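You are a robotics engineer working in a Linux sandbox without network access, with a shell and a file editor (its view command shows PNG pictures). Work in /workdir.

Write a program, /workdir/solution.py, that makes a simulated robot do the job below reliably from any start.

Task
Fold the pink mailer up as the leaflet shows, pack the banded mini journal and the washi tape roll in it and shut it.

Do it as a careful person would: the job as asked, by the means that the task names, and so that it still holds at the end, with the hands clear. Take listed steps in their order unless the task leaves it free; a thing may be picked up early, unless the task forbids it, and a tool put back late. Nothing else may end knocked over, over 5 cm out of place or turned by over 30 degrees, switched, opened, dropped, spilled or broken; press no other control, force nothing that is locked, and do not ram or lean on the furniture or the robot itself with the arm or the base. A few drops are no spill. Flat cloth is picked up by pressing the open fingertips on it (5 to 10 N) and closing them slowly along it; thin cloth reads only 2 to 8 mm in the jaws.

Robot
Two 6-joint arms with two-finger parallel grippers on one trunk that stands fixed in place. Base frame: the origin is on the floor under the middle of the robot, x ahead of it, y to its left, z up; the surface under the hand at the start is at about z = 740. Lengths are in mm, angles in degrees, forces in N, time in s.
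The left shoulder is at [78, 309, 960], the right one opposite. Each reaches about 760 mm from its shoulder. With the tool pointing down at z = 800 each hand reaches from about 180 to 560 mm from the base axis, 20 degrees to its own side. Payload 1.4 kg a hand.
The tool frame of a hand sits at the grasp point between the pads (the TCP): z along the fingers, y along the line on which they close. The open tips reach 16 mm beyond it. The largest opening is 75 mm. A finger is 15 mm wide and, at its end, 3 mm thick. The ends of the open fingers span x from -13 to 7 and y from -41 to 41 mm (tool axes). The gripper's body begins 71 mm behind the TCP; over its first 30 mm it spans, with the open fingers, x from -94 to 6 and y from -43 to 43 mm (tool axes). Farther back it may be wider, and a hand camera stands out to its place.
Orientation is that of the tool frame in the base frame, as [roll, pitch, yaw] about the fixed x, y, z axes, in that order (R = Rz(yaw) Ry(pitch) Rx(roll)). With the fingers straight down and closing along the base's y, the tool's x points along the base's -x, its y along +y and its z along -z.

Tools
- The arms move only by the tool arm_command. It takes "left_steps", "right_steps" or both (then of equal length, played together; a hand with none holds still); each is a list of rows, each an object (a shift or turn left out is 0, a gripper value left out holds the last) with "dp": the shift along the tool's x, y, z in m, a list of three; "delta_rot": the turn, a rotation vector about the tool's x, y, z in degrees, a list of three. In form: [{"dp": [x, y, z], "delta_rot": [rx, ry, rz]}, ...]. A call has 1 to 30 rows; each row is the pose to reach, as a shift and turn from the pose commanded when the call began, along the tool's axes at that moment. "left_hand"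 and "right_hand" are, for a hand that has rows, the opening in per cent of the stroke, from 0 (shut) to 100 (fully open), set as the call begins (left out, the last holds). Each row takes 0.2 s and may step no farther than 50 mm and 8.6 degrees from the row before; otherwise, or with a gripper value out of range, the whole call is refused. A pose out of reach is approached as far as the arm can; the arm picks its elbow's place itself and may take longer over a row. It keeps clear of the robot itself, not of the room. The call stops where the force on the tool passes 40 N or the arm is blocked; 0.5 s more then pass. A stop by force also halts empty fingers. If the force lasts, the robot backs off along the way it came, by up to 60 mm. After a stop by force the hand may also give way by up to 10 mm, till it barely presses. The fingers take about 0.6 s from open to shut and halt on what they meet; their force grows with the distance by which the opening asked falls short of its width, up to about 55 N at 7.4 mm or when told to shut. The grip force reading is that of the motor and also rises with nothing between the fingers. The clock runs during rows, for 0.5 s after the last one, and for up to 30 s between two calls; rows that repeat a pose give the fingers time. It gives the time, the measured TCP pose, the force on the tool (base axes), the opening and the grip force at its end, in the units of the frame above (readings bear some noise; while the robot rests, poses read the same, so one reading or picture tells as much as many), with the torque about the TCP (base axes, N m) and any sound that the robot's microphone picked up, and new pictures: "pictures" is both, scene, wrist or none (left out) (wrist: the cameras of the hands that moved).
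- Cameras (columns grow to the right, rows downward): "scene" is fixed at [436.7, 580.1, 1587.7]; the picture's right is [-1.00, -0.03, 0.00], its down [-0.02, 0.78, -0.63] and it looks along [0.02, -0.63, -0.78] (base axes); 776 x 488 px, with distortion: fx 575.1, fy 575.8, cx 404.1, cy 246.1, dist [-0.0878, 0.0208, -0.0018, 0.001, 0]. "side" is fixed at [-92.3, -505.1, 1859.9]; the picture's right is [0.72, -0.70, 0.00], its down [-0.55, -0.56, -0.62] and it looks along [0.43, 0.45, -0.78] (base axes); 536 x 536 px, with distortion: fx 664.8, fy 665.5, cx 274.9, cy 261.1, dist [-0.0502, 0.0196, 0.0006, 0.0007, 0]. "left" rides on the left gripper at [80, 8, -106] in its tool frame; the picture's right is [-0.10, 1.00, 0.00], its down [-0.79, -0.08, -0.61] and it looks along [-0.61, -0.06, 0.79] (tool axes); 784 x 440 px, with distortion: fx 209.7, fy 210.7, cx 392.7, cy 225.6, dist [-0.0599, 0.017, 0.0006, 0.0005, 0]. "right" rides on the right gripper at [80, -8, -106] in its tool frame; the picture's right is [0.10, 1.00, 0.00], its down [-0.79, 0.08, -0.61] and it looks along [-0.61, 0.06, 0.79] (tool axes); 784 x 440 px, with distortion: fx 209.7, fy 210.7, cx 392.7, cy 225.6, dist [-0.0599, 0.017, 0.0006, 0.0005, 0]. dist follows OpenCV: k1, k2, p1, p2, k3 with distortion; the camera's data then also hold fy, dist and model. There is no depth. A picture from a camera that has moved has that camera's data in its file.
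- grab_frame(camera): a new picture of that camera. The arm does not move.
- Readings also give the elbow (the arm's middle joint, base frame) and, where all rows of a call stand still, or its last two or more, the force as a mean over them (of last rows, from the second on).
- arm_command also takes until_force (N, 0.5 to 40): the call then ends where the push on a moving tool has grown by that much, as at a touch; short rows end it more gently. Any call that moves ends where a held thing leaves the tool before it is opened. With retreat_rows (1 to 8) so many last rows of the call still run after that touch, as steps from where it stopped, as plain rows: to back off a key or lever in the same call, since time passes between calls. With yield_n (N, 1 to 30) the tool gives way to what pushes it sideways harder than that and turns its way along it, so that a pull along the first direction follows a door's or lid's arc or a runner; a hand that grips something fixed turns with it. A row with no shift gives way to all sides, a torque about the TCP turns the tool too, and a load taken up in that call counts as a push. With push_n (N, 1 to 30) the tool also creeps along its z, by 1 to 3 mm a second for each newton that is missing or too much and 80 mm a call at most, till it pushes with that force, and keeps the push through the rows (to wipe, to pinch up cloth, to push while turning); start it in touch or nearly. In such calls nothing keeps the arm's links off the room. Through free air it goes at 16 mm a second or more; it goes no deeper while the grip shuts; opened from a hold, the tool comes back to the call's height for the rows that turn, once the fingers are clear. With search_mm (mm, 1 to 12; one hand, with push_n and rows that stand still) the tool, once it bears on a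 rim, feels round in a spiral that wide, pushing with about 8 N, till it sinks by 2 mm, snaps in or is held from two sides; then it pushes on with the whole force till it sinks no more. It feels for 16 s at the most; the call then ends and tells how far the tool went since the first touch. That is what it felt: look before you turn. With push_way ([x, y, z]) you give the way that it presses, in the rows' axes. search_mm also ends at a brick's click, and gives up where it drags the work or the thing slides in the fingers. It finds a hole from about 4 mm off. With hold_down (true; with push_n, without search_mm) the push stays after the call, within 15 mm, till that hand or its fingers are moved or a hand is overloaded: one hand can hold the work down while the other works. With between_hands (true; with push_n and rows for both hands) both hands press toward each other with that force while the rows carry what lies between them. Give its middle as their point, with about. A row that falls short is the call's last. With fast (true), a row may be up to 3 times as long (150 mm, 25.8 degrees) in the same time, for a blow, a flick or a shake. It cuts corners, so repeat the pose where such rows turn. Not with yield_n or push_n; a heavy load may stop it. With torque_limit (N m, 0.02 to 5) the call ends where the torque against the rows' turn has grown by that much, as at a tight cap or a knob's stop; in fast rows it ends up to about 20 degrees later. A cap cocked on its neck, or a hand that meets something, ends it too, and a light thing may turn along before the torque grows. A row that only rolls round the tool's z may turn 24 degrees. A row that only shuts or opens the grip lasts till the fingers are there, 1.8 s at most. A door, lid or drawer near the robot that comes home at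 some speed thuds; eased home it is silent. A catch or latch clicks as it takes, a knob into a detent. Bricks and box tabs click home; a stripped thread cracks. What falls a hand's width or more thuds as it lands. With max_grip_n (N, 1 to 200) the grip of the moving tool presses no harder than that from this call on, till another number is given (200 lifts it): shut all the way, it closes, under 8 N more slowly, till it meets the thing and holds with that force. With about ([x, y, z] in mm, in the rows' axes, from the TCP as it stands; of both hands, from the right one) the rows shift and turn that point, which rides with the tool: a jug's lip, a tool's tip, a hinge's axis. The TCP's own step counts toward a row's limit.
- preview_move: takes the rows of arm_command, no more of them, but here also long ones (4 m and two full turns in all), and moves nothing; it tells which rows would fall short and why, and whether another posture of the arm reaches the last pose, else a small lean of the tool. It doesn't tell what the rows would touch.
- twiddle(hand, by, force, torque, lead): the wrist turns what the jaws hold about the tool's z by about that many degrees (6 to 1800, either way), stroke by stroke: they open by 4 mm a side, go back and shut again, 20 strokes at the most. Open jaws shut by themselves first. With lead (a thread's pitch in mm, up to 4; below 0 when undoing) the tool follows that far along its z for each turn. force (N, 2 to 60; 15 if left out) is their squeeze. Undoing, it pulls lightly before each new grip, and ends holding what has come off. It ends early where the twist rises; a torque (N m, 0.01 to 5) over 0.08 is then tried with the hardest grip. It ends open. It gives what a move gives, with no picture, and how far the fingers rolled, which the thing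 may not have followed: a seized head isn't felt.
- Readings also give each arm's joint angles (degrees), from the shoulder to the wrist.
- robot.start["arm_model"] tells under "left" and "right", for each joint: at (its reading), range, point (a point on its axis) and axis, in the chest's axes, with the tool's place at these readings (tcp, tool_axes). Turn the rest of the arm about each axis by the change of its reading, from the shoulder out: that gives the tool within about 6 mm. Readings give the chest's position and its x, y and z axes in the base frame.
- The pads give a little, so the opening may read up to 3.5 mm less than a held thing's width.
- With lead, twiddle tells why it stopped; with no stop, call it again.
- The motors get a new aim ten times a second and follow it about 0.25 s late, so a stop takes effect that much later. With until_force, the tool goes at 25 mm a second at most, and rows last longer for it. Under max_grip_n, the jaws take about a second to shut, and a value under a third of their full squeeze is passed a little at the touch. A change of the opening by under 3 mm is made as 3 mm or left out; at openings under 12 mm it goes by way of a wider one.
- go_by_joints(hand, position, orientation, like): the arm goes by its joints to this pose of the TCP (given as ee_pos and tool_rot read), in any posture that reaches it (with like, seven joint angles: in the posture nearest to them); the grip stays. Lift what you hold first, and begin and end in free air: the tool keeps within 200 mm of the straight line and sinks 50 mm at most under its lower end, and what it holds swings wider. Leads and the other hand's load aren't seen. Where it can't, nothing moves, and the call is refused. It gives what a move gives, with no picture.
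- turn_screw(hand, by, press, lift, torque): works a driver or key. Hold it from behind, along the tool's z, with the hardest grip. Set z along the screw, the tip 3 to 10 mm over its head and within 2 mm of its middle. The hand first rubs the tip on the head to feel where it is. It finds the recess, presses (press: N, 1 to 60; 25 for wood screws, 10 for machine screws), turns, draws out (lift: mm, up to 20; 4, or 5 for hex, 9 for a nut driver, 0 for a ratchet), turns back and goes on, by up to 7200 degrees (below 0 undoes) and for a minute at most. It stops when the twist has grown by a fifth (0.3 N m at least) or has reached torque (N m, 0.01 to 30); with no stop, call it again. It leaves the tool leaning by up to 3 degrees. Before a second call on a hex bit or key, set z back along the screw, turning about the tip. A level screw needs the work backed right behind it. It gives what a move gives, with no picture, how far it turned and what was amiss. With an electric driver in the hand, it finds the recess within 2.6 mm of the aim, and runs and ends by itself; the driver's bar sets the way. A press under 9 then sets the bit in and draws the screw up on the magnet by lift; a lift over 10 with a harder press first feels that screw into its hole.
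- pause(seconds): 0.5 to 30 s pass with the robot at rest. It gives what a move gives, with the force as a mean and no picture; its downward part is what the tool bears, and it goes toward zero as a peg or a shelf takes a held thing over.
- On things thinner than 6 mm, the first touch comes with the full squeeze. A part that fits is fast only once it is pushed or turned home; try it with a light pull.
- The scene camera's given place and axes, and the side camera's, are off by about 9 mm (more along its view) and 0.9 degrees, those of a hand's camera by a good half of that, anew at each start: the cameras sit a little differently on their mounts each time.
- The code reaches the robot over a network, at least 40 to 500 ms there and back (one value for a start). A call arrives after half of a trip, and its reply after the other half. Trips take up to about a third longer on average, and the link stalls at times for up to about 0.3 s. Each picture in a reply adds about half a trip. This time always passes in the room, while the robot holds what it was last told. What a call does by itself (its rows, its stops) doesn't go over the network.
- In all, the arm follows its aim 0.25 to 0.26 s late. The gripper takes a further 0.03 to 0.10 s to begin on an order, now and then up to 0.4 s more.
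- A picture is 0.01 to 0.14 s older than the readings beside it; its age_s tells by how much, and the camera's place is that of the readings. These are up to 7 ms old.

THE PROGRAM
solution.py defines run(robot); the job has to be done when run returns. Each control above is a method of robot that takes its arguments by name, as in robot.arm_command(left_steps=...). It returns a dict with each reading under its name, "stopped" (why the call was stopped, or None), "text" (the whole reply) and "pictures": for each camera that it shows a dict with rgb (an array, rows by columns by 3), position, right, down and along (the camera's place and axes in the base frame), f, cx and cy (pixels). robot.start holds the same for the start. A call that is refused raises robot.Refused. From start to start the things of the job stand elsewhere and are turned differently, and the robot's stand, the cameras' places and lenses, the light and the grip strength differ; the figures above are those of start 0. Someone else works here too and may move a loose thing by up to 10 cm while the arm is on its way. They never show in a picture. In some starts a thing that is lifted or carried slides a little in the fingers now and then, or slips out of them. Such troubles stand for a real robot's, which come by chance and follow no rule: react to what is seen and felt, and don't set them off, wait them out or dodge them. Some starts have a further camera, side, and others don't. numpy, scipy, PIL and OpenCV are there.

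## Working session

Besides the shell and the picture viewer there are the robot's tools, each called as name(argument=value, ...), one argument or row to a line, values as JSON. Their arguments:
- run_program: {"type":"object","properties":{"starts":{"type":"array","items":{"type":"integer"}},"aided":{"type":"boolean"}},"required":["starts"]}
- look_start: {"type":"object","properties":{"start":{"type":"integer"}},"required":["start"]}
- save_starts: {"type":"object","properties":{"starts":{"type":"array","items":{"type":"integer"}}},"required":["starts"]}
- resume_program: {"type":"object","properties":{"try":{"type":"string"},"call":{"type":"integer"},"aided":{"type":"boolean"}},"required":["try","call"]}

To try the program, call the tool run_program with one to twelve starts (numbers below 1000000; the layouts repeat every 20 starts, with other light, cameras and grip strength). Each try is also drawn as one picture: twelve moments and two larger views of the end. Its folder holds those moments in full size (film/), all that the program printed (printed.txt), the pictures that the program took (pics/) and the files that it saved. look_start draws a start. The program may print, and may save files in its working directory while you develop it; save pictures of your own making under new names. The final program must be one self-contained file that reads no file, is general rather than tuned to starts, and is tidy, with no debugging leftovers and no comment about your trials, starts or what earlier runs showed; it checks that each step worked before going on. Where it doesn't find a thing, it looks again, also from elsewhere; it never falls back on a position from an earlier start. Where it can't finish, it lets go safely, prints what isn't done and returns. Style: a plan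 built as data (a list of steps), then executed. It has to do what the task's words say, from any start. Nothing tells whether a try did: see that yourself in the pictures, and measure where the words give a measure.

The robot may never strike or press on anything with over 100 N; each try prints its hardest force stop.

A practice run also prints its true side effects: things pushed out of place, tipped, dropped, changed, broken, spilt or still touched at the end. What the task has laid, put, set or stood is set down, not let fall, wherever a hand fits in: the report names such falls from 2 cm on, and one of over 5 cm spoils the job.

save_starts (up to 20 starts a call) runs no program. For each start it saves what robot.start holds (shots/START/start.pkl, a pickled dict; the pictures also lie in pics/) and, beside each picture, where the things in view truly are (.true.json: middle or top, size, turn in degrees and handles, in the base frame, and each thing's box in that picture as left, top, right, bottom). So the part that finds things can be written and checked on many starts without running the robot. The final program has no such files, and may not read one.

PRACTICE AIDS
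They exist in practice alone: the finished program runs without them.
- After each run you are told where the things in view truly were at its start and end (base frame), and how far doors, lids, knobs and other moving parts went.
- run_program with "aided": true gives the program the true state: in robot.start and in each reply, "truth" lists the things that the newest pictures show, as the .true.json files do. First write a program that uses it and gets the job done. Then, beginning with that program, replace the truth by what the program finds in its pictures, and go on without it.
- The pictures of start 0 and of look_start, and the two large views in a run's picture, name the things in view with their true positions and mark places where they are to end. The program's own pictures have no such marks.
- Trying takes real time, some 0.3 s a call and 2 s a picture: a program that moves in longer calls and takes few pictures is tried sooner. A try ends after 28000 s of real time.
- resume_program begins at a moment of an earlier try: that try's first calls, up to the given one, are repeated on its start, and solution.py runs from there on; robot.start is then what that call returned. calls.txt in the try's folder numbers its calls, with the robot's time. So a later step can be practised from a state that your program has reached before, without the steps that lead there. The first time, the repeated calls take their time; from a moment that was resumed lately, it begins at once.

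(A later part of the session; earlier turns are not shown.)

```bash
cd /workdir && wc -l src/*.py && cat src/d_skills.py
```

```text
   429 src/a_core.py
   128 src/b_model.py
    95 src/c2_eyes.py
    76 src/c3_push.py
   438 src/c_vision.py
   182 src/d1_bench.py
   860 src/d_skills.py
   108 src/dev.py
    95 src/e_plan.py
     6 src/head.py
    19 src/old_nick.py
    44 src/old_pry.py
    41 src/old_shut.py
   212 src/old_skills4.py
  2733 total


# ---------------------------------------------------------------- handling the card

WALL = 57.9
SCOOP_PLACE, SCOOP_PIN = (350, 130, -112), (10, -10, 110, 35, 15)


def flap_grip(side, lean=18, ahead=25, depth=20):
    """A grip on a side's inner wall, ahead of its middle, with the camera to the front."""
    return side + ' inner', tip_at((SIDE[side] * ahead, 56.9 - depth, 0), upright(0, lean, SIDE[side]))


def ear_grip(side, wall, lean, height=32, depth=20):
    """A grip on an ear, from its free end, with the camera toward the wall's foot."""
    top = SIDE[side] * (1 if wall == 'front' else -1)
    return '%s %s ear' % (side, wall), tip_at((top * height, 48 - depth, 0), upright(0, -lean, -top))


def on_lid(name, along, lid, flap=0):
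    """A point on the outside of the lid or its tuck flap at these angles, in the mailer's frame."""
    return apply(Mailer(shift()).folded({'back': 90, 'lid': lid, 'flap': flap}).panel(name), (15, along, -FACE))


LID_GRIP = 'lid', tip_at((-55, 78, 0), upright(0, -32, 1))
FRONT_GRIP = 'front', tip_at((40, 35, 0), upright(0, 8, 1))
TUCK_GRIP = 'flap', tip_at((35, 32, 0), upright(0, 40, 1))


# How far each ear is swept and at what height; then, at three angles, the hand's heading, lean and spin.
EAR_SWEEPS = {
    'right back ear': (146, 15, (20, 115, 165), (95, 40, 30), (42, 42, 42), (-97, -80, -85)),
    'right front ear': (137, 15, (20, 115, 165), (78, 80, 105), (44, 42, 35), (0, -35, -75)),
    'left back ear': (146, 30, (0, 75, 145), (103, 50, 26), (32, 44, 47), (-102, -78, -78)),
    'left front ear': (142, 30, (0, 75, 145), (1, 29, 73), (20, 48, 57), (-91, -33, -45))}

WING_SWEEPS = {'right': ((98, 59, 62), (62, 42, 52), (-115, -122, -128)), 'left': ((102, 62, 46), (37, 45, 48), (-101, -116, -113))}


class FlapEdge:
    """Tool poses at the free edge of a side flap that lies flat, about the two creases at its top."""
    RADIUS, JAWS = 60.4, 44

    def __init__(self, frame, side):
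        self.side, self.frame = SIDE[side], Mailer(frame).hinge(side + ' inner') @ shift(y=-3.5)

    def pad(self, width=JAWS):
        return TIP - [0, self.side * width / 2, 0]

    def finger(self, point, force, slope, width):
        turn = rot(z=-self.side * np.interp(slope, [55, 75], [0, 12])) @ upright(slope, 18, self.side)
        return pushing(self.frame @ tip_at(point, turn, self.pad(width)[1]), self.frame[:3, :3] @ force, self.pad(width))

    def beside(self, out, up, thrust=0, press=0):
        """The outer pad on the table beside the edge, or so far from there."""
        return self.finger((25 * self.side, self.RADIUS + out, up - 2.5), (0, -thrust, -press), 83, self.JAWS)

    def bearing(self, angle, slope, sunk, thrust, width=JAWS):
        """The outer pad bearing the edge, which is raised by angle and has slid up the pad by sunk."""
        spring = 1.2 + 130 * np.radians(min(angle, 11 + 0.45 * angle)) / self.RADIUS
        force = polar(0, spring if thrust else 1, angle + 90) - polar(0, thrust, angle)
        return self.finger(polar(25 * self.side, self.RADIUS, angle) - polar(0, sunk, slope), force, slope, width)

    def under(self, pose):
        return np.hypot(*apply(inv(self.frame) @ pose, self.pad())[1:]) < self.RADIUS - 7


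class SideFlap:
    """Tool poses at a side flap, given in its cross-section: outward and upward from the foot of its outer wall."""

    def __init__(self, box, side):
        self.side, self.frame = SIDE[side], box.hinge(side + ' outer')

    def jaws(self, tip, slope, width, force=(0, 0), ahead=None, pinch=0):
        """The inner fingertip at tip, the fingers rising from it at slope; with pinch, that tip bears on the
        inner wall's foot and the other finger on the outer wall's top."""
        pad = TIP + [0, self.side * width / 2, 0]
        turn = upright(slope, np.interp(slope, [25, 50], [10, 31]), self.side)
        ahead = ahead or np.interp(tip[1], [10, 45], [16, 27])
        T, push = pushing(self.frame @ tip_at((self.side * ahead, *tip), turn, pad[1]), self.frame[:3, :3] @ (0, *force), pad)
        return T, push + np.r_[0, 0, 0, self.frame[:3, 0] * 45 * pinch]

    def astride(self, outer, top, inner, inside, outside, force=0, aside=0):
        """A fingertip on the inner wall and one on the outer, so far from their top, with the creases at these angles."""
        knee = polar(0, WALL, outer) + polar(0, 6.9, outer + top)
        a = (knee + polar(0, inside, outer + top + inner) + polar(0, 1.5, outer + top + inner - 90))[1:]
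        span = (polar(0, WALL - outside, outer) + polar(0, 1.5, outer - 90))[1:] - a
        width = np.linalg.norm(span)
        return self.jaws(a + (aside, 0), 90 + np.degrees(np.arctan2(*span[::-1])), width, polar(0, force, outer + 90)[1:]), width


# An item's faces and width; the turns at which it is gripped, how far askew, how far behind its middle and how hard;
# its place across the floor; and the colour that it shows there, over at least so many square mm.
Item = namedtuple('Item', 'faces width turns skews offset squeeze place colour area')
ITEMS = {'tape': Item(['tape'], 42, range(0, 360, 15), [0], 5, 10, 32, sky_blue, 70),
         'journal': Item(['cover', 'back cover'], 53, (0, 180), range(-24, 25, 6), 23, 35, -26, plain, 1600)}

# For a wall: the stances on the way to its ear, the lean and skew of the bite, the stance of the twist and those after it.
TWISTS = {'back': ([(360, 220, -98, 35)], 20, 18, (357, 130, -98, 5, -7, 86), [(360, 220, -98, 35)]),
          'front': ([(378, 222, -80, 0, 0, 15), (376, 225, -62, -33)], 40, 8, (340, 115, -101, 20, 5, 115), [(375, 205, -90, 0, 0, 30), (375, 205, -90)])}


class Job(Bench):
    def insist(self, hand, way, within=2):
        """Press on till the fingertips are as far along way as they are aimed."""
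        arm = self.rig[hand]
        for _ in range(8):
            if (apply(arm.aim, TIP) - apply(arm.pose, TIP)) @ way < within:
                return
            self.go(hand, arm.pushed(way))

    def scoop_merit(self):
        """A function that tells how easily the left flap is scooped up where the mailer has these frames."""
        frame = on_table(*SCOOP_PLACE)
        edge, (name, grip) = FlapEdge(frame, 'left'), flap_grip('left')
        broken = Mailer(frame).folded({'left top': 94, 'left inner': 6}).panel(name) @ grip
        pin = frame @ tip_at((*SCOOP_PIN[:2], CARD), leaning('right', *SCOOP_PIN[2:4]))
        keys = {'left': [edge.beside(0, 0, 11, 4), edge.bearing(26, 72, 2, 8), edge.bearing(36, 48, 12, 4), pushing(broken, apply(rot(z=SCOOP_PLACE[2]), (10, 0, -4)))],
                'right': [pushing(pin, down(SCOOP_PIN[4]))]}
        keys = {hand: inv(frame) @ [self.rig[hand].order(*key) for key in rows] for hand, rows in keys.items()}
        return lambda frames: np.min([leeways(hand, frames[:, None] @ commands).min(1) for hand, commands in keys.items()], 0)

    def line_up(self):
        """Push the flat mailer to where its left flap can be scooped up."""
        pusher = Pusher(self.eyes.views(), self.room, self.scoop_merit())
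        for count in range(12):
            self.look()
            worth = pusher.worth(self.level()[None])[0]
            attainable, push = (worth, None) if worth > 9 else pusher.first_push(self.level(), 12, SCOOP_PLACE)
            print('  worth %.0f of %.0f' % (worth, attainable), place_of(self.box.frame))  #dev
            if worth > max(3.3, attainable - 3 - count / 2):
                return
            require(attainable > 3.3, 'there is no room to push the mailer within reach')
            self.push(*push)
        raise Trouble('the mailer did not come within reach')

    def push(self, way, strides, eases):
        """Land a fingertip beside an edge of the flat mailer and slide it over the table, trailing if it can."""
        def merit(choice):
            (hand, turn), ease = choice
            ends = self.level() @ PUSH_MOTION[way, [0, strides]]
            dig = max(digging(hand, tip_at(apply(F, PUSH_POINT[way]), turn), F[:3, :3] @ PUSH_WAY[way]) for F in ends)
            return min(ease, 14) - 14 * abs(dig + 0.35)

        (hand, turn), _ = max((choice for choice in zip(PUSH_TURNS, eases) if choice[1] > 6), key=merit)

        def finger(stride, out=0, up=0, press=0, thrust=0):
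            frame = self.level() @ PUSH_MOTION[way, stride]
            heading = frame[:3, :3] @ PUSH_WAY[way]
            return pushing(tip_at(apply(frame, PUSH_POINT[way]) - out * heading + (0, 0, up), turn), thrust * heading + down(press))

        self.park(OTHER[hand], 400)
        before = self.level()
        self.reach(hand, max((finger(0, 12, up)[0] for up in (40, 28, 18)), key=lambda T: min(3, leeway(hand, [T]))), 0)
        self.look(hand)
        if np.linalg.norm(gap(before, self.level())) > 12:
            return
        self.go(hand, finger(0, 12, 10), speed=60)
        self.rig.settle(hand)
        self.go(hand, finger(0, 12), finger(0, 12, 0, 4), speed=14)
        if self.go(hand, *[finger(stride, 0, 0, 4, 3) for stride in range(strides + 1)], speed=40):
            self.rig.learn_lag(hand, 0.6)
            self.go(hand, finger(strides, 0, 0, 2, 3), speed=25)
        self.rig[hand].relax(0.3)
        T, back = self.rig[hand].pose, finger(strides, 4)[0][:3, 3] - finger(strides)[0][:3, 3]
        self.go(hand, shift(*back + (0, 0, 4)) @ T, shift(*3 * back + (0, 0, 50)) @ T, speed=60)
        self.box = Mailer(self.level() @ PUSH_MOTION[way, strides], self.box.angles)
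        print('  pushed', hand, PUSH_POINT[way], strides, 'to', place_of(self.box.frame))  #dev

    def eased(self, box):
        """The mailer moved aside by as little as lets the hands that hold it follow."""
        def merit(step):
            commands = {hand: self.rig[hand].order(shift(*step) @ box.panel(name) @ grip, np.zeros(6)) for hand, (name, grip) in self.grips.items()}
            return min(3, *[leeway(hand, [T]) for hand, T in commands.items()]) - np.linalg.norm(step) / 12

        if merit((0, 0)) == 3:
            return box
        step = max(product(range(-12, 31, 6), range(-16, 17, 8)), key=merit)
        print('  eased', step, round(merit((0, 0)), 1), round(merit(step), 1))  #dev
        return Mailer(shift(*step) @ box.frame, box.angles)

    def bring(self, *goals, press=0, speed=110, spin=30):
        """Take the mailer through these states with the hands that hold it."""
        paths = {hand: [] for hand in self.grips}
        for goal in goals:
            ends = [gap(self.box.panel(name) @ grip, goal.panel(name) @ grip) for name, grip in self.grips.values()]
            count = 1 + int(max(max(np.linalg.norm(step[:3]) / 40, np.linalg.norm(step[3:]) / 11) for step in ends))
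            for state in [self.box.toward(goal, share) for share in np.linspace(0, 1, count + 1)[1:]]:
                self.box = self.eased(state)
                for hand, (name, grip) in self.grips.items():
                    paths[hand].append(pushing(self.box.panel(name) @ grip, down(press)))
        if not self.rig.move(paths, speed=speed, spin=spin):
            name, grip = self.grips['left']
            self.box = Mailer(self.rig['left'].pose @ inv(self.box.panel(name) @ grip) @ self.box.frame, self.box.angles)
            raise Trouble('an arm was stopped with the mailer in its hand')
        self.check_grips()

    def check_grips(self):
        for hand in self.grips:
            require(self.rig[hand].width > 1, 'the card slipped out of the %s hand' % hand)

    def bite(self, hand, name, grip, width, skew=0, run_up=45):
        """Come in along a panel, or askew to it, and close the jaws on it."""
        def poses():
            bitten = self.box.folded({name: self.box.angles[name] + skew})
            T = bitten.panel(name) @ grip
            return bitten, T, shift(*self.box.panel(name)[:3, 2] * -37 * sin(skew)) @ T

        self.approach(hand, lambda: back_off(poses()[2], run_up), width)
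        bitten, T, opened = poses()
        self.go(hand, back_off(opened, run_up))
        self.rig.settle(hand)
        self.go(hand, opened, speed=50)
        self.peek('in', hand)  #dev
        self.go(hand, opened, T, width=0, max_grip_n=200, dwell=3, speed=40)
        self.box, self.grips[hand] = bitten, (name, grip)
        self.peek('bitten', hand)  #dev
        require(self.rig[hand].width > 1, 'the %s hand missed the %s' % (hand, name))

    def let_go(self, hand):
        T, (width, distance) = self.rig[hand].aim, (40, 70) if self.grips[hand][0] == 'lid' else (30, 45)
        self.go(hand, T, T, back_off(T, distance), width=width, speed=70)
        del self.grips[hand]

    def pin(self, hand, point, turn, force, brace=(0, 0)):
        """Hold the mailer down with the shut fingers."""
        def pose(height):
            return self.level() @ shift(z=height) @ tip_at(point, turn)

        self.approach(hand, lambda: back_off(pose(45), 38), 0)
        self.go(hand, pose(45), pose(10), speed=70)
        self.rig.settle(hand, 1.5)
        self.go(hand, pose(-2), self.bearing_down(hand, pose(0), force, brace), speed=14)
        self.pins.add(hand)
        self.peek('pinned', hand)  #dev

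    def bearing_down(self, hand, T, force, brace=(0, 0)):
        """A waypoint that presses down; far out, where the arm is soft, it leans outward a little."""
        outward = T[:3, 3] - [60, -300 * SIDE[hand], T[2, 3]]
        for slant in np.arange(0, 0.21, 0.04):
            push = self.level()[:3, :3] @ (*brace, -force) + outward / np.linalg.norm(outward) * slant * force
            trail = np.linalg.norm(gap(T, self.rig[hand].order(*pushing(T, push)))[:3])
            if trail < TRAIL:
                break
        return pushing(T, push * min(1, TRAIL / trail))

    def unpin(self, hand):
        T = self.rig[hand].aim
        self.go(hand, shift(z=3) @ T, back_off(shift(z=25) @ T, 45), speed=70)
        self.pins.discard(hand)

    def pin_floor(self, hand, x, y, heading, lean=35, force=17):
        self.pin(hand, (x, y, CARD), leaning(hand, heading, lean), force, (-3 * SIDE[hand], 0))

    def pin_wall(self, hand):
        """Hold the mailer down with one fingertip on top of a side wall; the other, against the wall's outside, keeps it there."""
        def jaws(out, up):
            return SideFlap(Mailer(self.level()), hand).jaws((out - 5.2, WALL + FACE + up), 42, 10, ahead=5)[0]

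        self.approach(hand, lambda: back_off(jaws(12, 30), 38), 10)
        self.go(hand, jaws(12, 30), jaws(9, 3.5), speed=70)
        self.rig.settle(hand, 1)
        self.pins.add(hand)
        for waypoints in ([jaws(-2.5, 3.5), pushing(jaws(-2.5, -1), down(4))], [self.bearing_down(hand, jaws(-1, 0), 15, (-2.5 * SIDE[hand], 0))]):
< truncated lines 280-592 >
        self.rig.learn_lag(hand, 0.6)
        self.go(hand, finger(-18, 3, 1), speed=30, dwell=5)
        self.peek('leant', hand, all=['back', 'lid'])  #dev
        self.go(hand, finger(rest, 25), speed=50)
        self.box = self.box.folded({'lid': -5})
        self.look(hand)
        require(self.box.angles['back'] + self.box.angles['lid'] < 94, 'the lid still leans over the floor')

    def seek_item(self, name, views, middle, span):
        """How clearly the views show an item near middle, and the frame under it."""
        found, off_mailer = [], self.obstacles([])
        for face, base in product(ITEMS[name].faces, (4, 0)):
            score, frame = PATTERNS[face].seek(views, 16 + base, middle, span, self.box)
            if (self.room(frame[:3, 3], ['board']) < 0) == (base > 0) and off_mailer(frame[:3, 3]) > 18:
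                found.append((score, shift(z=base) @ frame))
        return max(found, key=lambda row: row[0], default=(0, frame))

    def grasp(self, name, frame):
        """The pose in which the right hand takes an item most easily."""
        item, things = ITEMS[name], self.obstacles(['leaflet'])

        def pose(turn, lean, skew):
            return frame @ rot(z=turn) @ tip_at((0, -item.offset, 4), leaning('right', skew, lean))

        def ease(way):
            poses = [shift(z=z) @ pose(*way) for z in (0, 45)]
            q = inverse('right', np.array(poses))[0]
            room = self.rig.clearance('right', q, things)[:, [0, 2, 3]].min()
            return min(8, leeway('right', poses)) + min(10, room) / 3 - abs(way[1] - 29) / 10 - abs(way[2]) / 4 - abs(q[0, 5]) / 100

        return pose(*max(product(item.turns, (36, 29, 22, 15), item.skews), key=ease))

    def pick(self, name):
        item = ITEMS[name]
        middle = self.fixtures['board'][:2, 3]
        frame = self.spot(name, lambda views: self.seek_item(name, views, middle, 200), middle, 90)
        for _ in range(4):
            self.reach('right', shift(z=45) @ self.grasp(name, frame), STROKE)
            self.go('right', self.rig['right'].aim)
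            score, seen = self.seek_item(name, self.eyes.views(), frame[:2, 3], 30)
            print('  hover', round(score, 2), place_of(seen))  #dev
            require(score > 0.35, 'the %s is no longer there' % name)
            T, frame = self.grasp(name, seen), seen
            if np.linalg.norm(gap(shift(z=45) @ T, self.rig['right'].aim)) < 25:
                break
        self.go('right', shift(z=45) @ T, shift(z=20) @ T, speed=70)
        self.rig.settle('right', 1)
        self.go('right', T, speed=25)
        self.go('right', T, width=0, max_grip_n=item.squeeze, dwell=7)
        print('  gripped', name, self.rig['right'].width)  #dev
        self.taken = T
        self.check_item(name)
        self.go('right', shift(z=35) @ T, speed=70)
        self.check_item(name)

    def pack(self, name):
        """Set an item down on the floor; it is carried low, and the hand leans to the front, away from the lid."""
        hand, item, arm = 'right', ITEMS[name], self.rig['right']

        def over(height, x=item.place):
            return self.level() @ tip_at((x, -19 - height / 20, CARD + 4 + height), leaning(hand, 0, 29))

        def carry(*poses, speed):
            self.check_item(name)
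            require(self.go(hand, *poses, speed=speed), 'the arm was stopped with the %s in its hand' % name)
            self.check_item(name)

        if self.packed(name):
            return
        self.pick(name)
        self.approach(hand, lambda: over(40, 162))
        carry(over(40, 155), over(74, 140), over(74), over(45), speed=100)
        self.rig.settle(hand)
        carry(over(12), speed=50)
        self.rig.settle(hand, 1)
        carry(over(-1), over(-1), speed=14)
        self.peek('down', hand)  #dev
        self.taken = None
        self.go(hand, over(0), width=item.width + 7, dwell=3)
        self.go(hand, over(75), shift(z=15) @ back_off(over(75), 30), speed=60)
        require(self.packed(name), 'the %s is not to be seen in the mailer' % name)

    def check_item(self, name):
        require(abs(self.rig['right'].width - ITEMS[name].width) < 3.5, 'the %s is not fast in the hand' % name)

    def packed(self, name):
        """Whether the item is seen to lie in the mailer."""
        grid = apply(self.level(), np.mgrid[-72:73:2, -44:45:2, 19:20][..., 0].transpose(1, 2, 0))
        area = 4 * np.sum(evidence(self.eyes.views(), ITEMS[name].colour, grid, self.box, inside=True) > 0)
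        print('  packed?', name, area)  #dev
        return area > ITEMS[name].area

    def pin_contents(self, hand, *turn):
        self.pin(hand, (-12, -10, CARD + 16), leaning(hand, *turn), 15)

    def fold_wing(self, hand, goal=158):
        """Sweep a wing round, nearly onto the lid, with the shut fingers; the upright lid comes along a little."""
        s, name, arm, rest = SIDE[hand], hand + ' wing', self.rig[hand], self.box.angles['lid']

        def finger(angle, radius=40, force=0):
            C = self.box.folded({'lid': np.interp(angle, (-25, 40, 70, 120), (rest, 12, 11, 3)) if force or angle < 0 else 3}).hinge(name)
            turn = rot(z=place_of(self.box.frame)[2]) @ leaning(hand, *[np.interp(angle, (0, 80, 155), row) for row in WING_SWEEPS[hand]])
            point = apply(C, polar(-s * 48, radius, angle) - polar(0, 5, angle + 90))
            return pushing(self.swung(hand, tip_at(point, turn) @ shift(x=4)), C[:3, :3] @ polar(0, force, angle + 90))

        self.approach(hand, lambda: self.swung(hand, back_off(finger(-25, 45)[0], 25)), 0)
        self.go(hand, finger(-25, 45), speed=60)
        self.rig.settle(hand, 2)
        for angle in (0, 20, 40, 55, 70, 88, 110, 135, goal - 10, goal):
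            self.go(hand, finger(angle, force=2), speed=60)
            self.peek('wing %d' % angle, hand, 'scene side', all=['back', 'lid', name])  #dev
            require(self.rig.learn_lag(hand, 0.6) < 20, 'the %s is caught' % name)
        self.rig.wait(22)
        arm.relax()
        self.go(hand, *[finger(a) for a in (135, 115, 95, 75)], finger(65, 50), back_off(finger(65, 55)[0], 40), speed=70)
        self.box = self.box.folded({name: 90, 'lid': 3})

    def bend_tuck(self, hand, goal=122):
        """Bend the tuck flap in the jaws as far as the wrist turns, and then on with one finger."""
        (name, grip), arm = TUCK_GRIP, self.rig[hand]

        def finger(angle, width, force):
            P = self.box.folded({'lid': 2, name: angle}).panel(name)
            turn = self.box.hinge(name) @ upright(np.interp(angle, (80, 130), (74, 66)), 40, 1)
            turn[:3, 3] = 0
            drag = (60 - force * (32 + 100 * cos(angle))) / (100 * sin(angle)) if force else 0
            return pushing(tip_at(apply(P, (35, 32, -1.5)), turn, -width / 2), P[:3, :3] @ (0, drag, force), TIP - [0, width / 2, 0])

        if self.box.angles['lid'] > 18:
            return self.crimp_tuck(hand)
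        self.bite(hand, name, grip, 40, min(18, 70 - self.box.angles[name]), 32)
        for angle, force in ((25, 4), (50, 3.5), (78, 2.5)):
            self.box = self.box.folded({name: max(angle, self.box.angles[name])})
            T = self.box.panel(name) @ grip
            self.go(hand, pushing(T, self.box.panel('lid')[:3, 2] * -force, apply(inv(T), self.box.panel(name)[:3, 3])), speed=50)
            self.peek('tuck', hand)  #dev
        self.grips.pop(hand)
        for angle, width, force in ((80, 3, 4), (84, 9, 6), (90, 16, 6), (98, 26, 5.5), (goal, 28, 5)):
            self.go(hand, finger(angle, width, force), width=width, speed=40)
            self.peek('tuck %d' % angle, hand, all=['lid', 'flap'])  #dev
        self.insist(hand, self.box.folded({name: goal}).panel(name)[:3, 2])
        self.peek('bent', hand, all=['lid', 'flap'])  #dev
        self.rig.wait(4)
        self.go(hand, finger(90, 28, 3), finger(60, 28, 0), back_off(finger(52, 28, 0)[0], 50), speed=50)
        self.box = self.box.folded({name: 70})

    def crimp_tuck(self, hand):
        """Bend the tuck flap of a half shut lid anew, between a fingertip on the lid and a pad against the flap's edge."""
        def jaws(lid, flap, up=0, width=None):
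            rear = on_lid('lid', 78, lid)
            _, y, z = rear - on_lid('flap', 51.5, lid, flap)
            width = width or np.sqrt(y * y + z * z - 13 ** 2)
            turn = upright(90 + np.degrees(np.arctan2(z, y) + np.arcsin(13 / np.hypot(y, z))), 46, 1)
            return self.level() @ shift(z=up) @ tip_at(rear, turn, -width / 2), width

        self.approach(hand, lambda: jaws(self.box.angles['lid'], self.box.angles['flap'], 32, STROKE)[0], STROKE)
        lid, flap = self.box.angles['lid'], self.box.angles['flap']
        self.go(hand, jaws(lid, flap, 8, STROKE)[0], speed=40)
        self.rig.settle(hand, 1)
        self.go(hand, jaws(max(lid, 50), flap, 0, STROKE)[0], speed=30, dwell=1)
        self.peek('lean', hand, all=['lid', 'flap'])  #dev
        for angles in ((52, max(flap, 58)), (50, 72), (46, 86), (40, 100), (34, 112), (28, 124), (24, 134)):
            pose, width = jaws(*angles)
            self.go(hand, pose, width=width, max_grip_n=20, speed=30, dwell=2)
            self.peek('crimp %s %.0f' % (angles, width), hand, all=['lid', 'flap'])  #dev
        self.rig.wait(10)
        self.go(hand, jaws(36, 85, 0, STROKE)[0], width=STROKE, max_grip_n=200, speed=40, dwell=1)
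        self.go(hand, jaws(36, 85, 40, STROKE)[0], speed=50)
        self.box = self.box.folded({'lid': 40, 'flap': 76})
        self.look(hand)

    def shut_lid(self, hand):
        """With a fingertip on the tuck flap and one on the lid, lead the flap in behind the front wall and press the lid down."""
        if self.box.angles['lid'] > 18 and self.box.angles['flap'] < 66:
            self.crimp_tuck(hand)
        arm = self.rig[hand]

        def jaws(point, tilt, across, force):
            return pushing(self.level() @ tip_at(point, upright(90 + tilt, 46, 1), across), self.level()[:3, :3] @ force, TIP + [0, across, 0])

        def astride(lid, flap, off=0):
            """The fingers balance both creases. A lid that has been shut before is slack, and the mailer then gives way a little."""
            rest = self.box.angles
            slack, lid = rest['lid'] > 18, max(lid, rest['lid'] + 4 * (not off))
            on_flap = 0 if off else min(5, 1 + (flap - rest['flap']) / 10)
            behind = 0 if off else np.interp(flap, (96, 114), (0, 2.5 if slack else 5.5))
            tilt = max(-12, lid + flap / 2 - 90)
            width = (35 * sin(flap) + FACE * (1 - cos(flap))) / cos(lid - tilt) + np.clip((118 - flap) / 3, 1, 8)
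            point = on_lid('flap', 35, lid, flap) + polar(0, off, lid + flap) + (0, 5 * (slack and flap > 110), 0)
            return jaws(point, tilt, width / 2, -polar(0, on_flap, lid + flap) - polar(0, behind, lid)), width

        def on_top(lid, tilt, width, force, off=0):
            return jaws(on_lid('lid', 67, lid) + (0, 0, off), tilt, -width / 2, down(force))

        def ready(off=8):
            return astride(-90, self.box.angles['flap'], off)

        self.approach(hand, lambda: shift(z=20) @ ready()[0][0], ready()[1])
        self.go(hand, ready()[0], speed=40)
        self.rig.settle(hand, 1)
        for row in ((0, 72), (8, 84), (10, 96), (14, 106), (22, 114), (33, 119), (44, 120), (54, 120), (62, 120), (70, 119)):
            if row[1] > self.box.angles['flap']:
                pose, width = astride(*row)
                self.go(hand, pose, width=width, max_grip_n=200, speed=35)
                self.peek('tuck %s' % (row,), hand, all=['lid', 'flap'])  #dev
                self.rig.learn_lag(hand, 0.5)
        arm.relax(0.5)
        for row in ((71, 30, 44, 3.5), (75, 12, 56, 4.5), (84, 0, 62, 5)):
            self.go(hand, on_top(*row), width=row[2], speed=25)
            self.peek('down %d' % row[0], hand, all=['lid', 'flap'])  #dev
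        arm.relax()
        self.go(hand, on_top(92, 0, 62, 10), speed=14, dwell=2)
        self.peek('down', hand, all=['lid', 'flap'])  #dev
        self.rig.wait(20)
        self.box = self.box.folded({'lid': 90, 'flap': 90})
        self.go(hand, on_top(90, 0, 62, 0), on_top(90, 0, 62, 0, 50), speed=40)
        self.peek('shut', hand, all=['lid', 'flap'])  #dev

    def press_lid(self, hand):
        """Press the lid home near its front edge."""
        self.pin(hand, (10, -28, WALL + CARD), leaning(hand, 60, 30), 12)
        self.rig.wait(15)
        proud = apply(inv(self.level()) @ self.rig[hand].pose, TIP)[2] - WALL - CARD
        print('  proud %.1f' % proud)  #dev
        self.unpin(hand)
        self.box = self.box.folded({'lid': 90, 'flap': 90})
        require(proud < 7, 'something keeps the lid from shutting')

    def wait_clear(self):
        self.rig.wait(20)

    def change_hold(self, hold):
        """End the present hold, park the free hands and take up the new one."""
        old, self.hold = self.hold, hold
        if old and old[1] in self.grips:
            self.let_go(old[1])
        elif old and old[1] in self.pins:
            self.unpin(old[1])
        for hand in HANDS:
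            if hand not in self.grips and not (hold and hand == hold[1]):
                self.park(hand)
        if hold:
            if old:
                self.look()
            hold[0](self, *hold[1:])

    def withdraw(self, hand):
        """Stop pressing, open the jaws a little if they hold something, and draw the fingers out."""
        arm = self.rig[hand]
        arm.relax()
        T = arm.pose
        if hand not in self.grips and self.clear(hand):
            return
        self.go(hand, T, speed=60)
        self.go(hand, T, width=min(STROKE, arm.width + 15 * (arm.width > 1)), max_grip_n=200, dwell=2)
        self.draw_back(hand)
        self.grips.pop(hand, None)
        self.pins.discard(hand)

    def regroup(self):
        """After trouble: put down what is held, take both hands away and look."""
        if self.taken is not None and self.rig['right'].width > 10:
            self.reach('right', shift(z=35) @ self.taken)
            self.go('right', shift(z=10) @ self.taken, speed=60)
            self.go('right', self.taken, speed=14)
            self.withdraw('right')
        self.taken = None
        for hand in [hand for hand in self.grips if self.rig[hand].width <= 1 or hand == 'right']:
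            self.withdraw(hand)
        if self.grips:
            with suppress(Trouble):
                self.look()
            place = place_of(self.box.frame) if self.pins or self.grips['left'][0] != 'left inner' else (368, 205, -93)
            with suppress(Trouble):
                self.bring(self.stand(self.box, *place), speed=60)
        for hand in sorted(HANDS, key=lambda hand: hand in self.pins):
            self.withdraw(hand)
        self.hold = None
        if self.eyes.calibrated:
            with suppress(Trouble):
                self.look()
            self.change_hold(None)
            self.look()
```

```bash
cd /workdir && sed -n 225,540p src/d_skills.py
```

```text
    def pin(self, hand, point, turn, force, brace=(0, 0)):
        """Hold the mailer down with the shut fingers."""
        def pose(height):
            return self.level() @ shift(z=height) @ tip_at(point, turn)

        self.approach(hand, lambda: back_off(pose(45), 38), 0)
        self.go(hand, pose(45), pose(10), speed=70)
        self.rig.settle(hand, 1.5)
        self.go(hand, pose(-2), self.bearing_down(hand, pose(0), force, brace), speed=14)
        self.pins.add(hand)
        self.peek('pinned', hand)  #dev

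    def bearing_down(self, hand, T, force, brace=(0, 0)):
        """A waypoint that presses down; far out, where the arm is soft, it leans outward a little."""
        outward = T[:3, 3] - [60, -300 * SIDE[hand], T[2, 3]]
        for slant in np.arange(0, 0.21, 0.04):
            push = self.level()[:3, :3] @ (*brace, -force) + outward / np.linalg.norm(outward) * slant * force
            trail = np.linalg.norm(gap(T, self.rig[hand].order(*pushing(T, push)))[:3])
            if trail < TRAIL:
                break
        return pushing(T, push * min(1, TRAIL / trail))

    def unpin(self, hand):
        T = self.rig[hand].aim
        self.go(hand, shift(z=3) @ T, back_off(shift(z=25) @ T, 45), speed=70)
        self.pins.discard(hand)

    def pin_floor(self, hand, x, y, heading, lean=35, force=17):
        self.pin(hand, (x, y, CARD), leaning(hand, heading, lean), force, (-3 * SIDE[hand], 0))

    def pin_wall(self, hand):
        """Hold the mailer down with one fingertip on top of a side wall; the other, against the wall's outside, keeps it there."""
        def jaws(out, up):
            return SideFlap(Mailer(self.level()), hand).jaws((out - 5.2, WALL + FACE + up), 42, 10, ahead=5)[0]

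        self.approach(hand, lambda: back_off(jaws(12, 30), 38), 10)
        self.go(hand, jaws(12, 30), jaws(9, 3.5), speed=70)
        self.rig.settle(hand, 1)
        self.pins.add(hand)
        for waypoints in ([jaws(-2.5, 3.5), pushing(jaws(-2.5, -1), down(4))], [self.bearing_down(hand, jaws(-1, 0), 15, (-2.5 * SIDE[hand], 0))]):
            self.go(hand, *waypoints, speed=14)
            self.peek('pinned', hand)  #dev
            require(self.rig[hand].pose[2, 3] > jaws(0, -6)[2, 3], 'the %s fingers slid off the wall' % hand)

    def lift_edge(self, hand, thrust, rows):
        """Land a pad beside a side flap, bear against its edge and go on through rows of bearings."""
        edge = FlapEdge(self.level(), hand)
        self.go(hand, edge.beside(6, 10), speed=50)
        self.rig.settle(hand, 1)
        self.go(hand, edge.beside(6, -1), edge.beside(6, 0, 0, 4), edge.beside(0, 0, thrust / 2.5, 4), edge.beside(0, 0, thrust, 4), speed=14)
        for bearings in rows:
            self.go(hand, *[edge.bearing(*bearing) for bearing in bearings], speed=45)
            self.peek('scoop', hand, all=[hand + ' outer', hand + ' top', hand + ' inner'])  #dev
            self.rig.learn_lag(hand, 0.5)

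    def scoop(self, hand):
        """Take hold of a flat side flap: bend its edge up till it stays off the table, then slide a pad in under it."""
        arm = self.rig[hand]
        self.approach(hand, lambda: FlapEdge(self.level(), hand).beside(6, 37)[0], FlapEdge.JAWS)
        for attempt in range(6):
            edge = FlapEdge(self.level(), hand)
            if attempt % 2:
                self.lift_edge(hand, 4, [[(9, 80, 4, 4), (18, 70, 7, 3), (26, 58, 10, 3)], [(36, 48, 14, 2)]])
                if edge.under(arm.pose):
                    break
            else:
                self.lift_edge(hand, 11, [[(9, 83, 2, 8), (18, 80, 2, 8), (26, 80, 2, 8)], [(42, 78, 2, 7)], [(42 + 4 * attempt, 78, 2, 7)]])
            arm.relax()
            self.go(hand, edge.beside(12, 32), speed=50)
            self.look(hand)
        else:
            raise Trouble('the %s flap did not lift' % hand)
        for row in ((44, 48, 20, 2), (50, 52, 22, 0)):
            self.go(hand, edge.bearing(*row), speed=50)
            self.rig.learn_lag(hand, 0.6)
        self.go(hand, edge.bearing(50, 52, 22, 0, 22), width=22)
        self.box = self.box.folded({hand + ' top': 26, hand + ' inner': 26})
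        name, grip = self.grips[hand] = flap_grip(hand)
        self.go(hand, self.box.panel(name) @ grip, width=0, max_grip_n=200, dwell=3)
        arm.relax()
        self.peek('bitten', hand)  #dev
        require(arm.width > 1, 'the %s hand missed the flap' % hand)

    def lead_flap(self, hand, *rows, speed=50):
        """Lead the side flap in the hand through rows of its three angles, a thrust along its outer wall and a lift."""
        name, grip = self.grips[hand]
        path = []
        for outer, top, inner, thrust, lift in rows:
            self.box = self.box.folded({hand + ' outer': outer, hand + ' top': top, hand + ' inner': inner})
            T = self.box.panel(name) @ grip
            force = self.box.panel(hand + ' outer')[:3, :3] @ (0, -thrust, lift)
            path.append(pushing(T, force, apply(inv(T), self.box.panel(name)[:3, 3])))
        require(self.go(hand, *path, speed=speed), 'the %s arm was stopped at the side flap' % hand)

    def break_top(self, hand):
        """Of the two creases at a side wall's top, make the outer one give way: the thrust adds to its load."""
        def stays_down(press, *rows):
            self.lead_flap(hand, *[(0, *row, -press) for row in rows], speed=45)
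            self.peek('break %d' % rows[-1][0], hand)  #dev
            return (apply(self.rig[hand].pose, TIP) - apply(self.rig[hand].aim, TIP))[2] < 10

        stages = [(26, 24, 0)], [(30, 24, 6), (40, 22, 10)], [(52, 18, 10), (64, 14, 10)], [(76, 11, 10), (88, 8, 10), (94, 6, 10)]
        require(any(all(stays_down(press, *rows) for rows in stages) for press in (4, 7, 10)), 'the %s outer wall rose from the table' % hand)
        self.rig.wait(10)
        self.peek('top', hand)  #dev
        self.lead_flap(hand, (0, 82, 8, 0, -1), (0, 52, 6, 0, 0))

    def lift_wall(self, hand):
        """Lift a side's outer wall by its flap, so that a finger fits under it."""
        self.lead_flap(hand, (2, 60, 8, 0, 1), (12, 60, 8, 0, 4), (26, 55, 8, 0, 4), (44, 45, 6, 0, 3))
        self.peek('lifted', hand)  #dev
        self.lead_flap(hand, (24, 46, 9, 0, 0))
        self.let_go(hand)

    def stand_wall(self, hand):
        """Push a side's outer wall upright with the shut fingers."""
        def finger(angle, force=0, aside=0):
            tip = (polar(0, np.interp(angle, [30, 75], [47, 43]), angle) + polar(0, 5, angle - 90))[1:] + (aside, 0)
            return SideFlap(self.box, hand).jaws(tip, np.interp(angle, [20, 90], [38, 55]), 0, polar(0, force, angle + 90)[1:], 12)

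        start = self.box.angles[hand + ' outer'] - 3
        self.reach(hand, back_off(finger(start, aside=25)[0], 30), 0)
        self.go(hand, finger(start, aside=25), speed=60)
        self.rig.settle(hand)
        for rows in (((start, 0), (30, 3), (45, 4), (60, 4)), ((75, 3), (89, 3))):
            self.go(hand, *[finger(max(angle, start), force) for angle, force in rows], speed=50)
            self.rig.learn_lag(hand, 0.4)
        for _ in range(3):
            self.go(hand, finger(89, 3), dwell=2)
            self.rig.learn_lag(hand, 0.7)
        self.rig.wait(8)
        self.peek('stood', hand)  #dev
        self.rig[hand].relax()
        self.go(hand, finger(70), finger(50), finger(40, aside=25), speed=60)
        self.box = self.box.folded({hand + ' outer': 51})

    def poke_ear(self, hand, wall):
        """Sweep an ear round its upright crease with the shut fingers."""
        s, t, name = SIDE[hand], 1 if wall == 'back' else -1, '%s %s ear' % (hand, wall)
        goal, height, angles, *turns = EAR_SWEEPS[name]

        def finger(angle, radius=33, force=0):
            C = self.box.hinge(name)
            point = apply(C, polar(-s * t * height, radius, angle) - polar(0, 5, angle + 90))
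            point[2] = max(point[2], TABLE + 13)
            turn = rot(z=place_of(self.box.frame)[2]) @ leaning(hand, *[np.interp(angle, angles, row) for row in turns])
            return pushing(self.swung(hand, tip_at(point, turn) @ shift(x=4)), C[:3, :3] @ polar(0, force, angle + 90))

        self.approach(hand, lambda: self.swung(hand, back_off(finger(-30, 45)[0], 25)), 0)
        self.go(hand, finger(-30, 45), speed=60)
        self.rig.settle(hand, 2)
        for sweep in ((0, 20, 40, 60, 85), [110], [goal - 10], [goal]):
            self.go(hand, *[finger(angle, force=1.5) for angle in sweep], speed=50)
            self.peek('ear %d' % sweep[-1], hand, 'scene side' if 'side' in self.eyes.fixed else 'scene', all=[wall, name])  #dev
            require(self.rig.learn_lag(hand, 0.6) < 20, 'the %s is caught' % name)
        self.rig.wait(15)
        self.rig[hand].relax()
        self.go(hand, *[finger(a) for a in (120, 100, 85, 65)], finger(50, 45), back_off(finger(45, 55)[0], 40), speed=70)
        self.box = self.box.folded({name: 82})

    def take_lid(self, hand):
        """Take the lid by its corner, and draw the back wall upright by it."""
        name, grip = LID_GRIP
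        straight = self.box.folded({'back': 88, 'lid': 0})
        T = straight.panel(name) @ grip
        opened = shift(*apply(self.box.panel(name) @ grip, TIP - [0, 0, 30]) - apply(T, TIP - [0, 0, 30])) @ T
        self.reach(hand, back_off(opened, 60), 62)
        self.rig.settle(hand, 2)
        self.go(hand, opened, speed=60)
        self.go(hand, opened, pushing(T, down(2)), width=0, max_grip_n=200, dwell=3, speed=60)
        require(self.rig[hand].width > 1, 'the left hand missed the lid')
        self.box, self.grips[hand] = straight, LID_GRIP
        self.look()

    def steady_back(self, hand, *place):
        """Hold the back wall upright, and the mailer down, by the lid."""
        self.take_lid(hand)
        self.bring(self.stand(self.box.folded({'back': 89, 'lid': 9}), *place), press=-1, speed=60)
        self.bring(self.box, press=7)

    def right_front(self):
        """Push the front wall upright; it stays close to that."""
        def finger(angle, force=0, off=4):
            P = self.box.folded({'front': angle}).panel('front')
            turn = rot(z=place_of(self.box.frame)[2]) @ leaning('right', 45, 25, 50)
            return pushing(tip_at(apply(P, (-45, 45, -off)), turn), P[:3, 2] * force)

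        start = self.box.angles['front']
        self.reach('right', finger(start, off=20)[0], 0)
        self.rig.settle('right', 2)
        self.go('right', finger(85, 0.5), finger(96, 0.5), speed=25, dwell=2)
        self.peek('front', 'right')  #dev
        self.go('right', finger(start, off=20), speed=20)
        self.box = self.box.folded({'front': 85})

    def roll_wall(self, hand):
        """Roll a side's inner wall over the ears and squeeze it till its tab clicks into the slot."""
        self.clicks_before.setdefault(hand, self.rig.clicks)
        for attempt in range(3):
            if hand + ' inner' in locked(self.box):
                self.reach(hand, SideFlap(self.box, hand).jaws((-16.5, 75), 90, 26, ahead=28)[0], 26)
                self.rig.settle(hand)
                self.go(hand, SideFlap(self.box, hand).jaws((-16.5, 16), 90, 26), speed=50)
            else:
                self.roll_over(hand)
            self.seat_tab(hand)
            self.box = self.box.folded({**rolled(hand), 'front': 88})
            self.look(hand)
            self.check_wall(hand, hand + ' inner' in locked(self.box), 'sprang back')
            self.press_wall(hand)
            if hand in self.fast_sides():
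                return
        raise Trouble('the %s wall did not click home' % hand)

    def roll_over(self, hand):
        """With a finger on either side of the half raised flap, bring the outer wall upright and the inner one down inside it."""
        flap, arm = SideFlap(self.box, hand), self.rig[hand]
        slant = sum(self.box.angles[hand + part] for part in (' outer', ' top', ' inner'))
        (ready, _), width = flap.astride(55, 70, 14, 42, 20, aside=45 + 1.6 * max(0, 105 - slant))
        self.reach(hand, back_off(ready, 35), width)
        self.go(hand, ready, speed=60)
        self.rig.settle(hand)
        for rows in ([(55, 70, 14, 42, 20, 1, 20), (57, 70, 14, 42, 20, 1), (70, 70, 14, 42, 20, 1)],
                     [(80, 70, 14, 42, 20, 1), (86, 70, 16, 41, 20, 1)]):
            self.go(hand, *[flap.astride(*row)[0] for row in rows], speed=50)
            require(self.rig.learn_lag(hand, 0.5) < 16, 'the %s fingers are caught on the flap' % hand)
        self.peek('up', hand)  #dev
        for row in ((82, 20, 42, 26), (90, 32, 42, 32), (92, 48, 42, 37), (92, 64, 42, 40)):
            pose, width = flap.astride(89, *row, 1)
            self.go(hand, pose, speed=30, width=width, max_grip_n=200, dwell=2)
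            self.rig.learn_lag(hand, 0.4)
        self.peek('over', hand)  #dev
        arm.relax()
        self.go(hand, flap.jaws((-31, 11), 90, 33), width=33, speed=25, dwell=1)
        self.rig.learn_lag(hand, 0.6)
        self.box = self.box.folded({**rolled(hand), hand + ' top': 76, hand + ' inner': 103})
        self.go(hand, flap.jaws((-14.5, 16), 91, 22, pinch=2), width=22, speed=15, dwell=2)
        self.peek('w22', hand)  #dev
        arm.relax()

    def check_wall(self, hand, rolled_in, complaint):
        """A side wall that is not rolled in is expected to spring half open."""
        if not rolled_in and hand not in self.fast_sides():
            self.box = self.box.folded({hand + ' outer': 55, hand + ' top': 55, hand + ' inner': 55})
            raise Trouble('the %s wall %s' % (hand, complaint))

    def press_wall(self, hand):
        """Push a rolled wall all the way down from above."""
        def finger(height):
            return SideFlap(self.box, hand).jaws((-6, height), 90, 3, ahead=15)[0]

        self.go(hand, finger(72), width=3, speed=40, dwell=3)
        self.rig.settle(hand, 1)
        self.go(hand, finger(58), self.bearing_down(hand, finger(59), 16.5), speed=14, dwell=3)
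        self.peek('pressed', hand, all=['front', 'back', hand + ' outer', hand + ' top', hand + ' inner'])  #dev
        self.go(hand, finger(63), finger(90), speed=50)

    def seat_tab(self, hand):
        """Pinch the foot of a rolled wall over its slot and stroke it down; with no click, once more in a lighter pinch."""
        flap, arm = SideFlap(self.box, hand), self.rig[hand]

        def pinch(height, force, pinch=0):
            return flap.jaws((-8, height), 91, 9, (0, -force), pinch=pinch)

        for widths in ((5, 11, 8), (12.5, 9)):
            for width in widths:
                self.go(hand, pinch(17, 2, 2), width=width, speed=15, dwell=3)
                print('  pinch', width, arm.width, self.rig.reply[hand + '_finger_force'])  #dev
            self.check_wall(hand, 7.5 < arm.width < widths[-1] + 5, 'did not close on its ears')
            self.peek('shut', hand, all=[hand + ' outer', hand + ' top', hand + ' inner'])  #dev
            self.go(hand, pinch(16, 6, 7), pinch(12, 13.5, 7), speed=15, dwell=3)
            self.peek('slid', hand, all=[hand + ' outer', hand + ' top', hand + ' inner'])  #dev
            self.go(hand, pinch(12, 2, 2), speed=30)
            if hand in self.fast_sides():
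                break
        middle = apply(inv(flap.frame) @ arm.pose, TIP - [0, 0, 26])[1]
        self.box = Mailer(shift(*flap.frame[:3, 1] * (middle + 3.2)) @ self.box.frame, self.box.angles)
        flap = SideFlap(self.box, hand)
        self.go(hand, flap.jaws((-16.5, 14), 90, 26), width=26, speed=60, dwell=1)
        self.peek('open', hand)  #dev
        self.go(hand, flap.jaws((-16.5, 68), 90, 26, ahead=28), speed=50)

    def take_flap(self, hand):
        """Take a side flap by its inner wall."""
        if hand in self.grips:
            return
        if self.box.corners_of(hand + ' inner')[:, 2].max() > TABLE + 30:
            self.bite(hand, *flap_grip(hand), 30)
        else:
            self.scoop(hand)

    def crease_flap(self, hand):
        self.take_flap(hand)
        self.break_top(hand)

    def twist_wall(self, wall):
        """With an ear in the right hand, bend its wall far over; the left hand turns the rest of the mailer against it."""
        ear, (before, lean, skew, stance, after) = 'right %s ear' % wall, TWISTS[wall]
        way = [self.stand(self.box, *place) for place in before]
        way[-1] = way[-1].toward(self.stand(self.box, *after[0]), max(0, self.box.angles[wall] / 86))
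        if wall == 'back':
            self.bring(self.box.placed(*place_of(self.box.frame), 20))
        self.bring(*way)
        self.look()
        slip = np.linalg.norm(gap(self.grips['left'][1], flap_grip('left')[1])[3:])
        print('  slip %.1f' % slip)  #dev
        require(slip < 9, 'the mailer slid in the fingers')
        self.bite('right', *ear_grip('right', wall, lean), 55, skew)
        self.bring(self.box.folded({wall: 160, ear: -8}).placed(*stance))
        self.peek('twisted', 'right')  #dev
        self.rig.wait(22)
        self.bring(*[self.stand(self.box.folded({wall: 86, ear: 0}), *place) for place in after])
        self.let_go('right')

    def prepare_wall(self, hand):
        creased = self.box.angles[hand + ' top'] > 32
```

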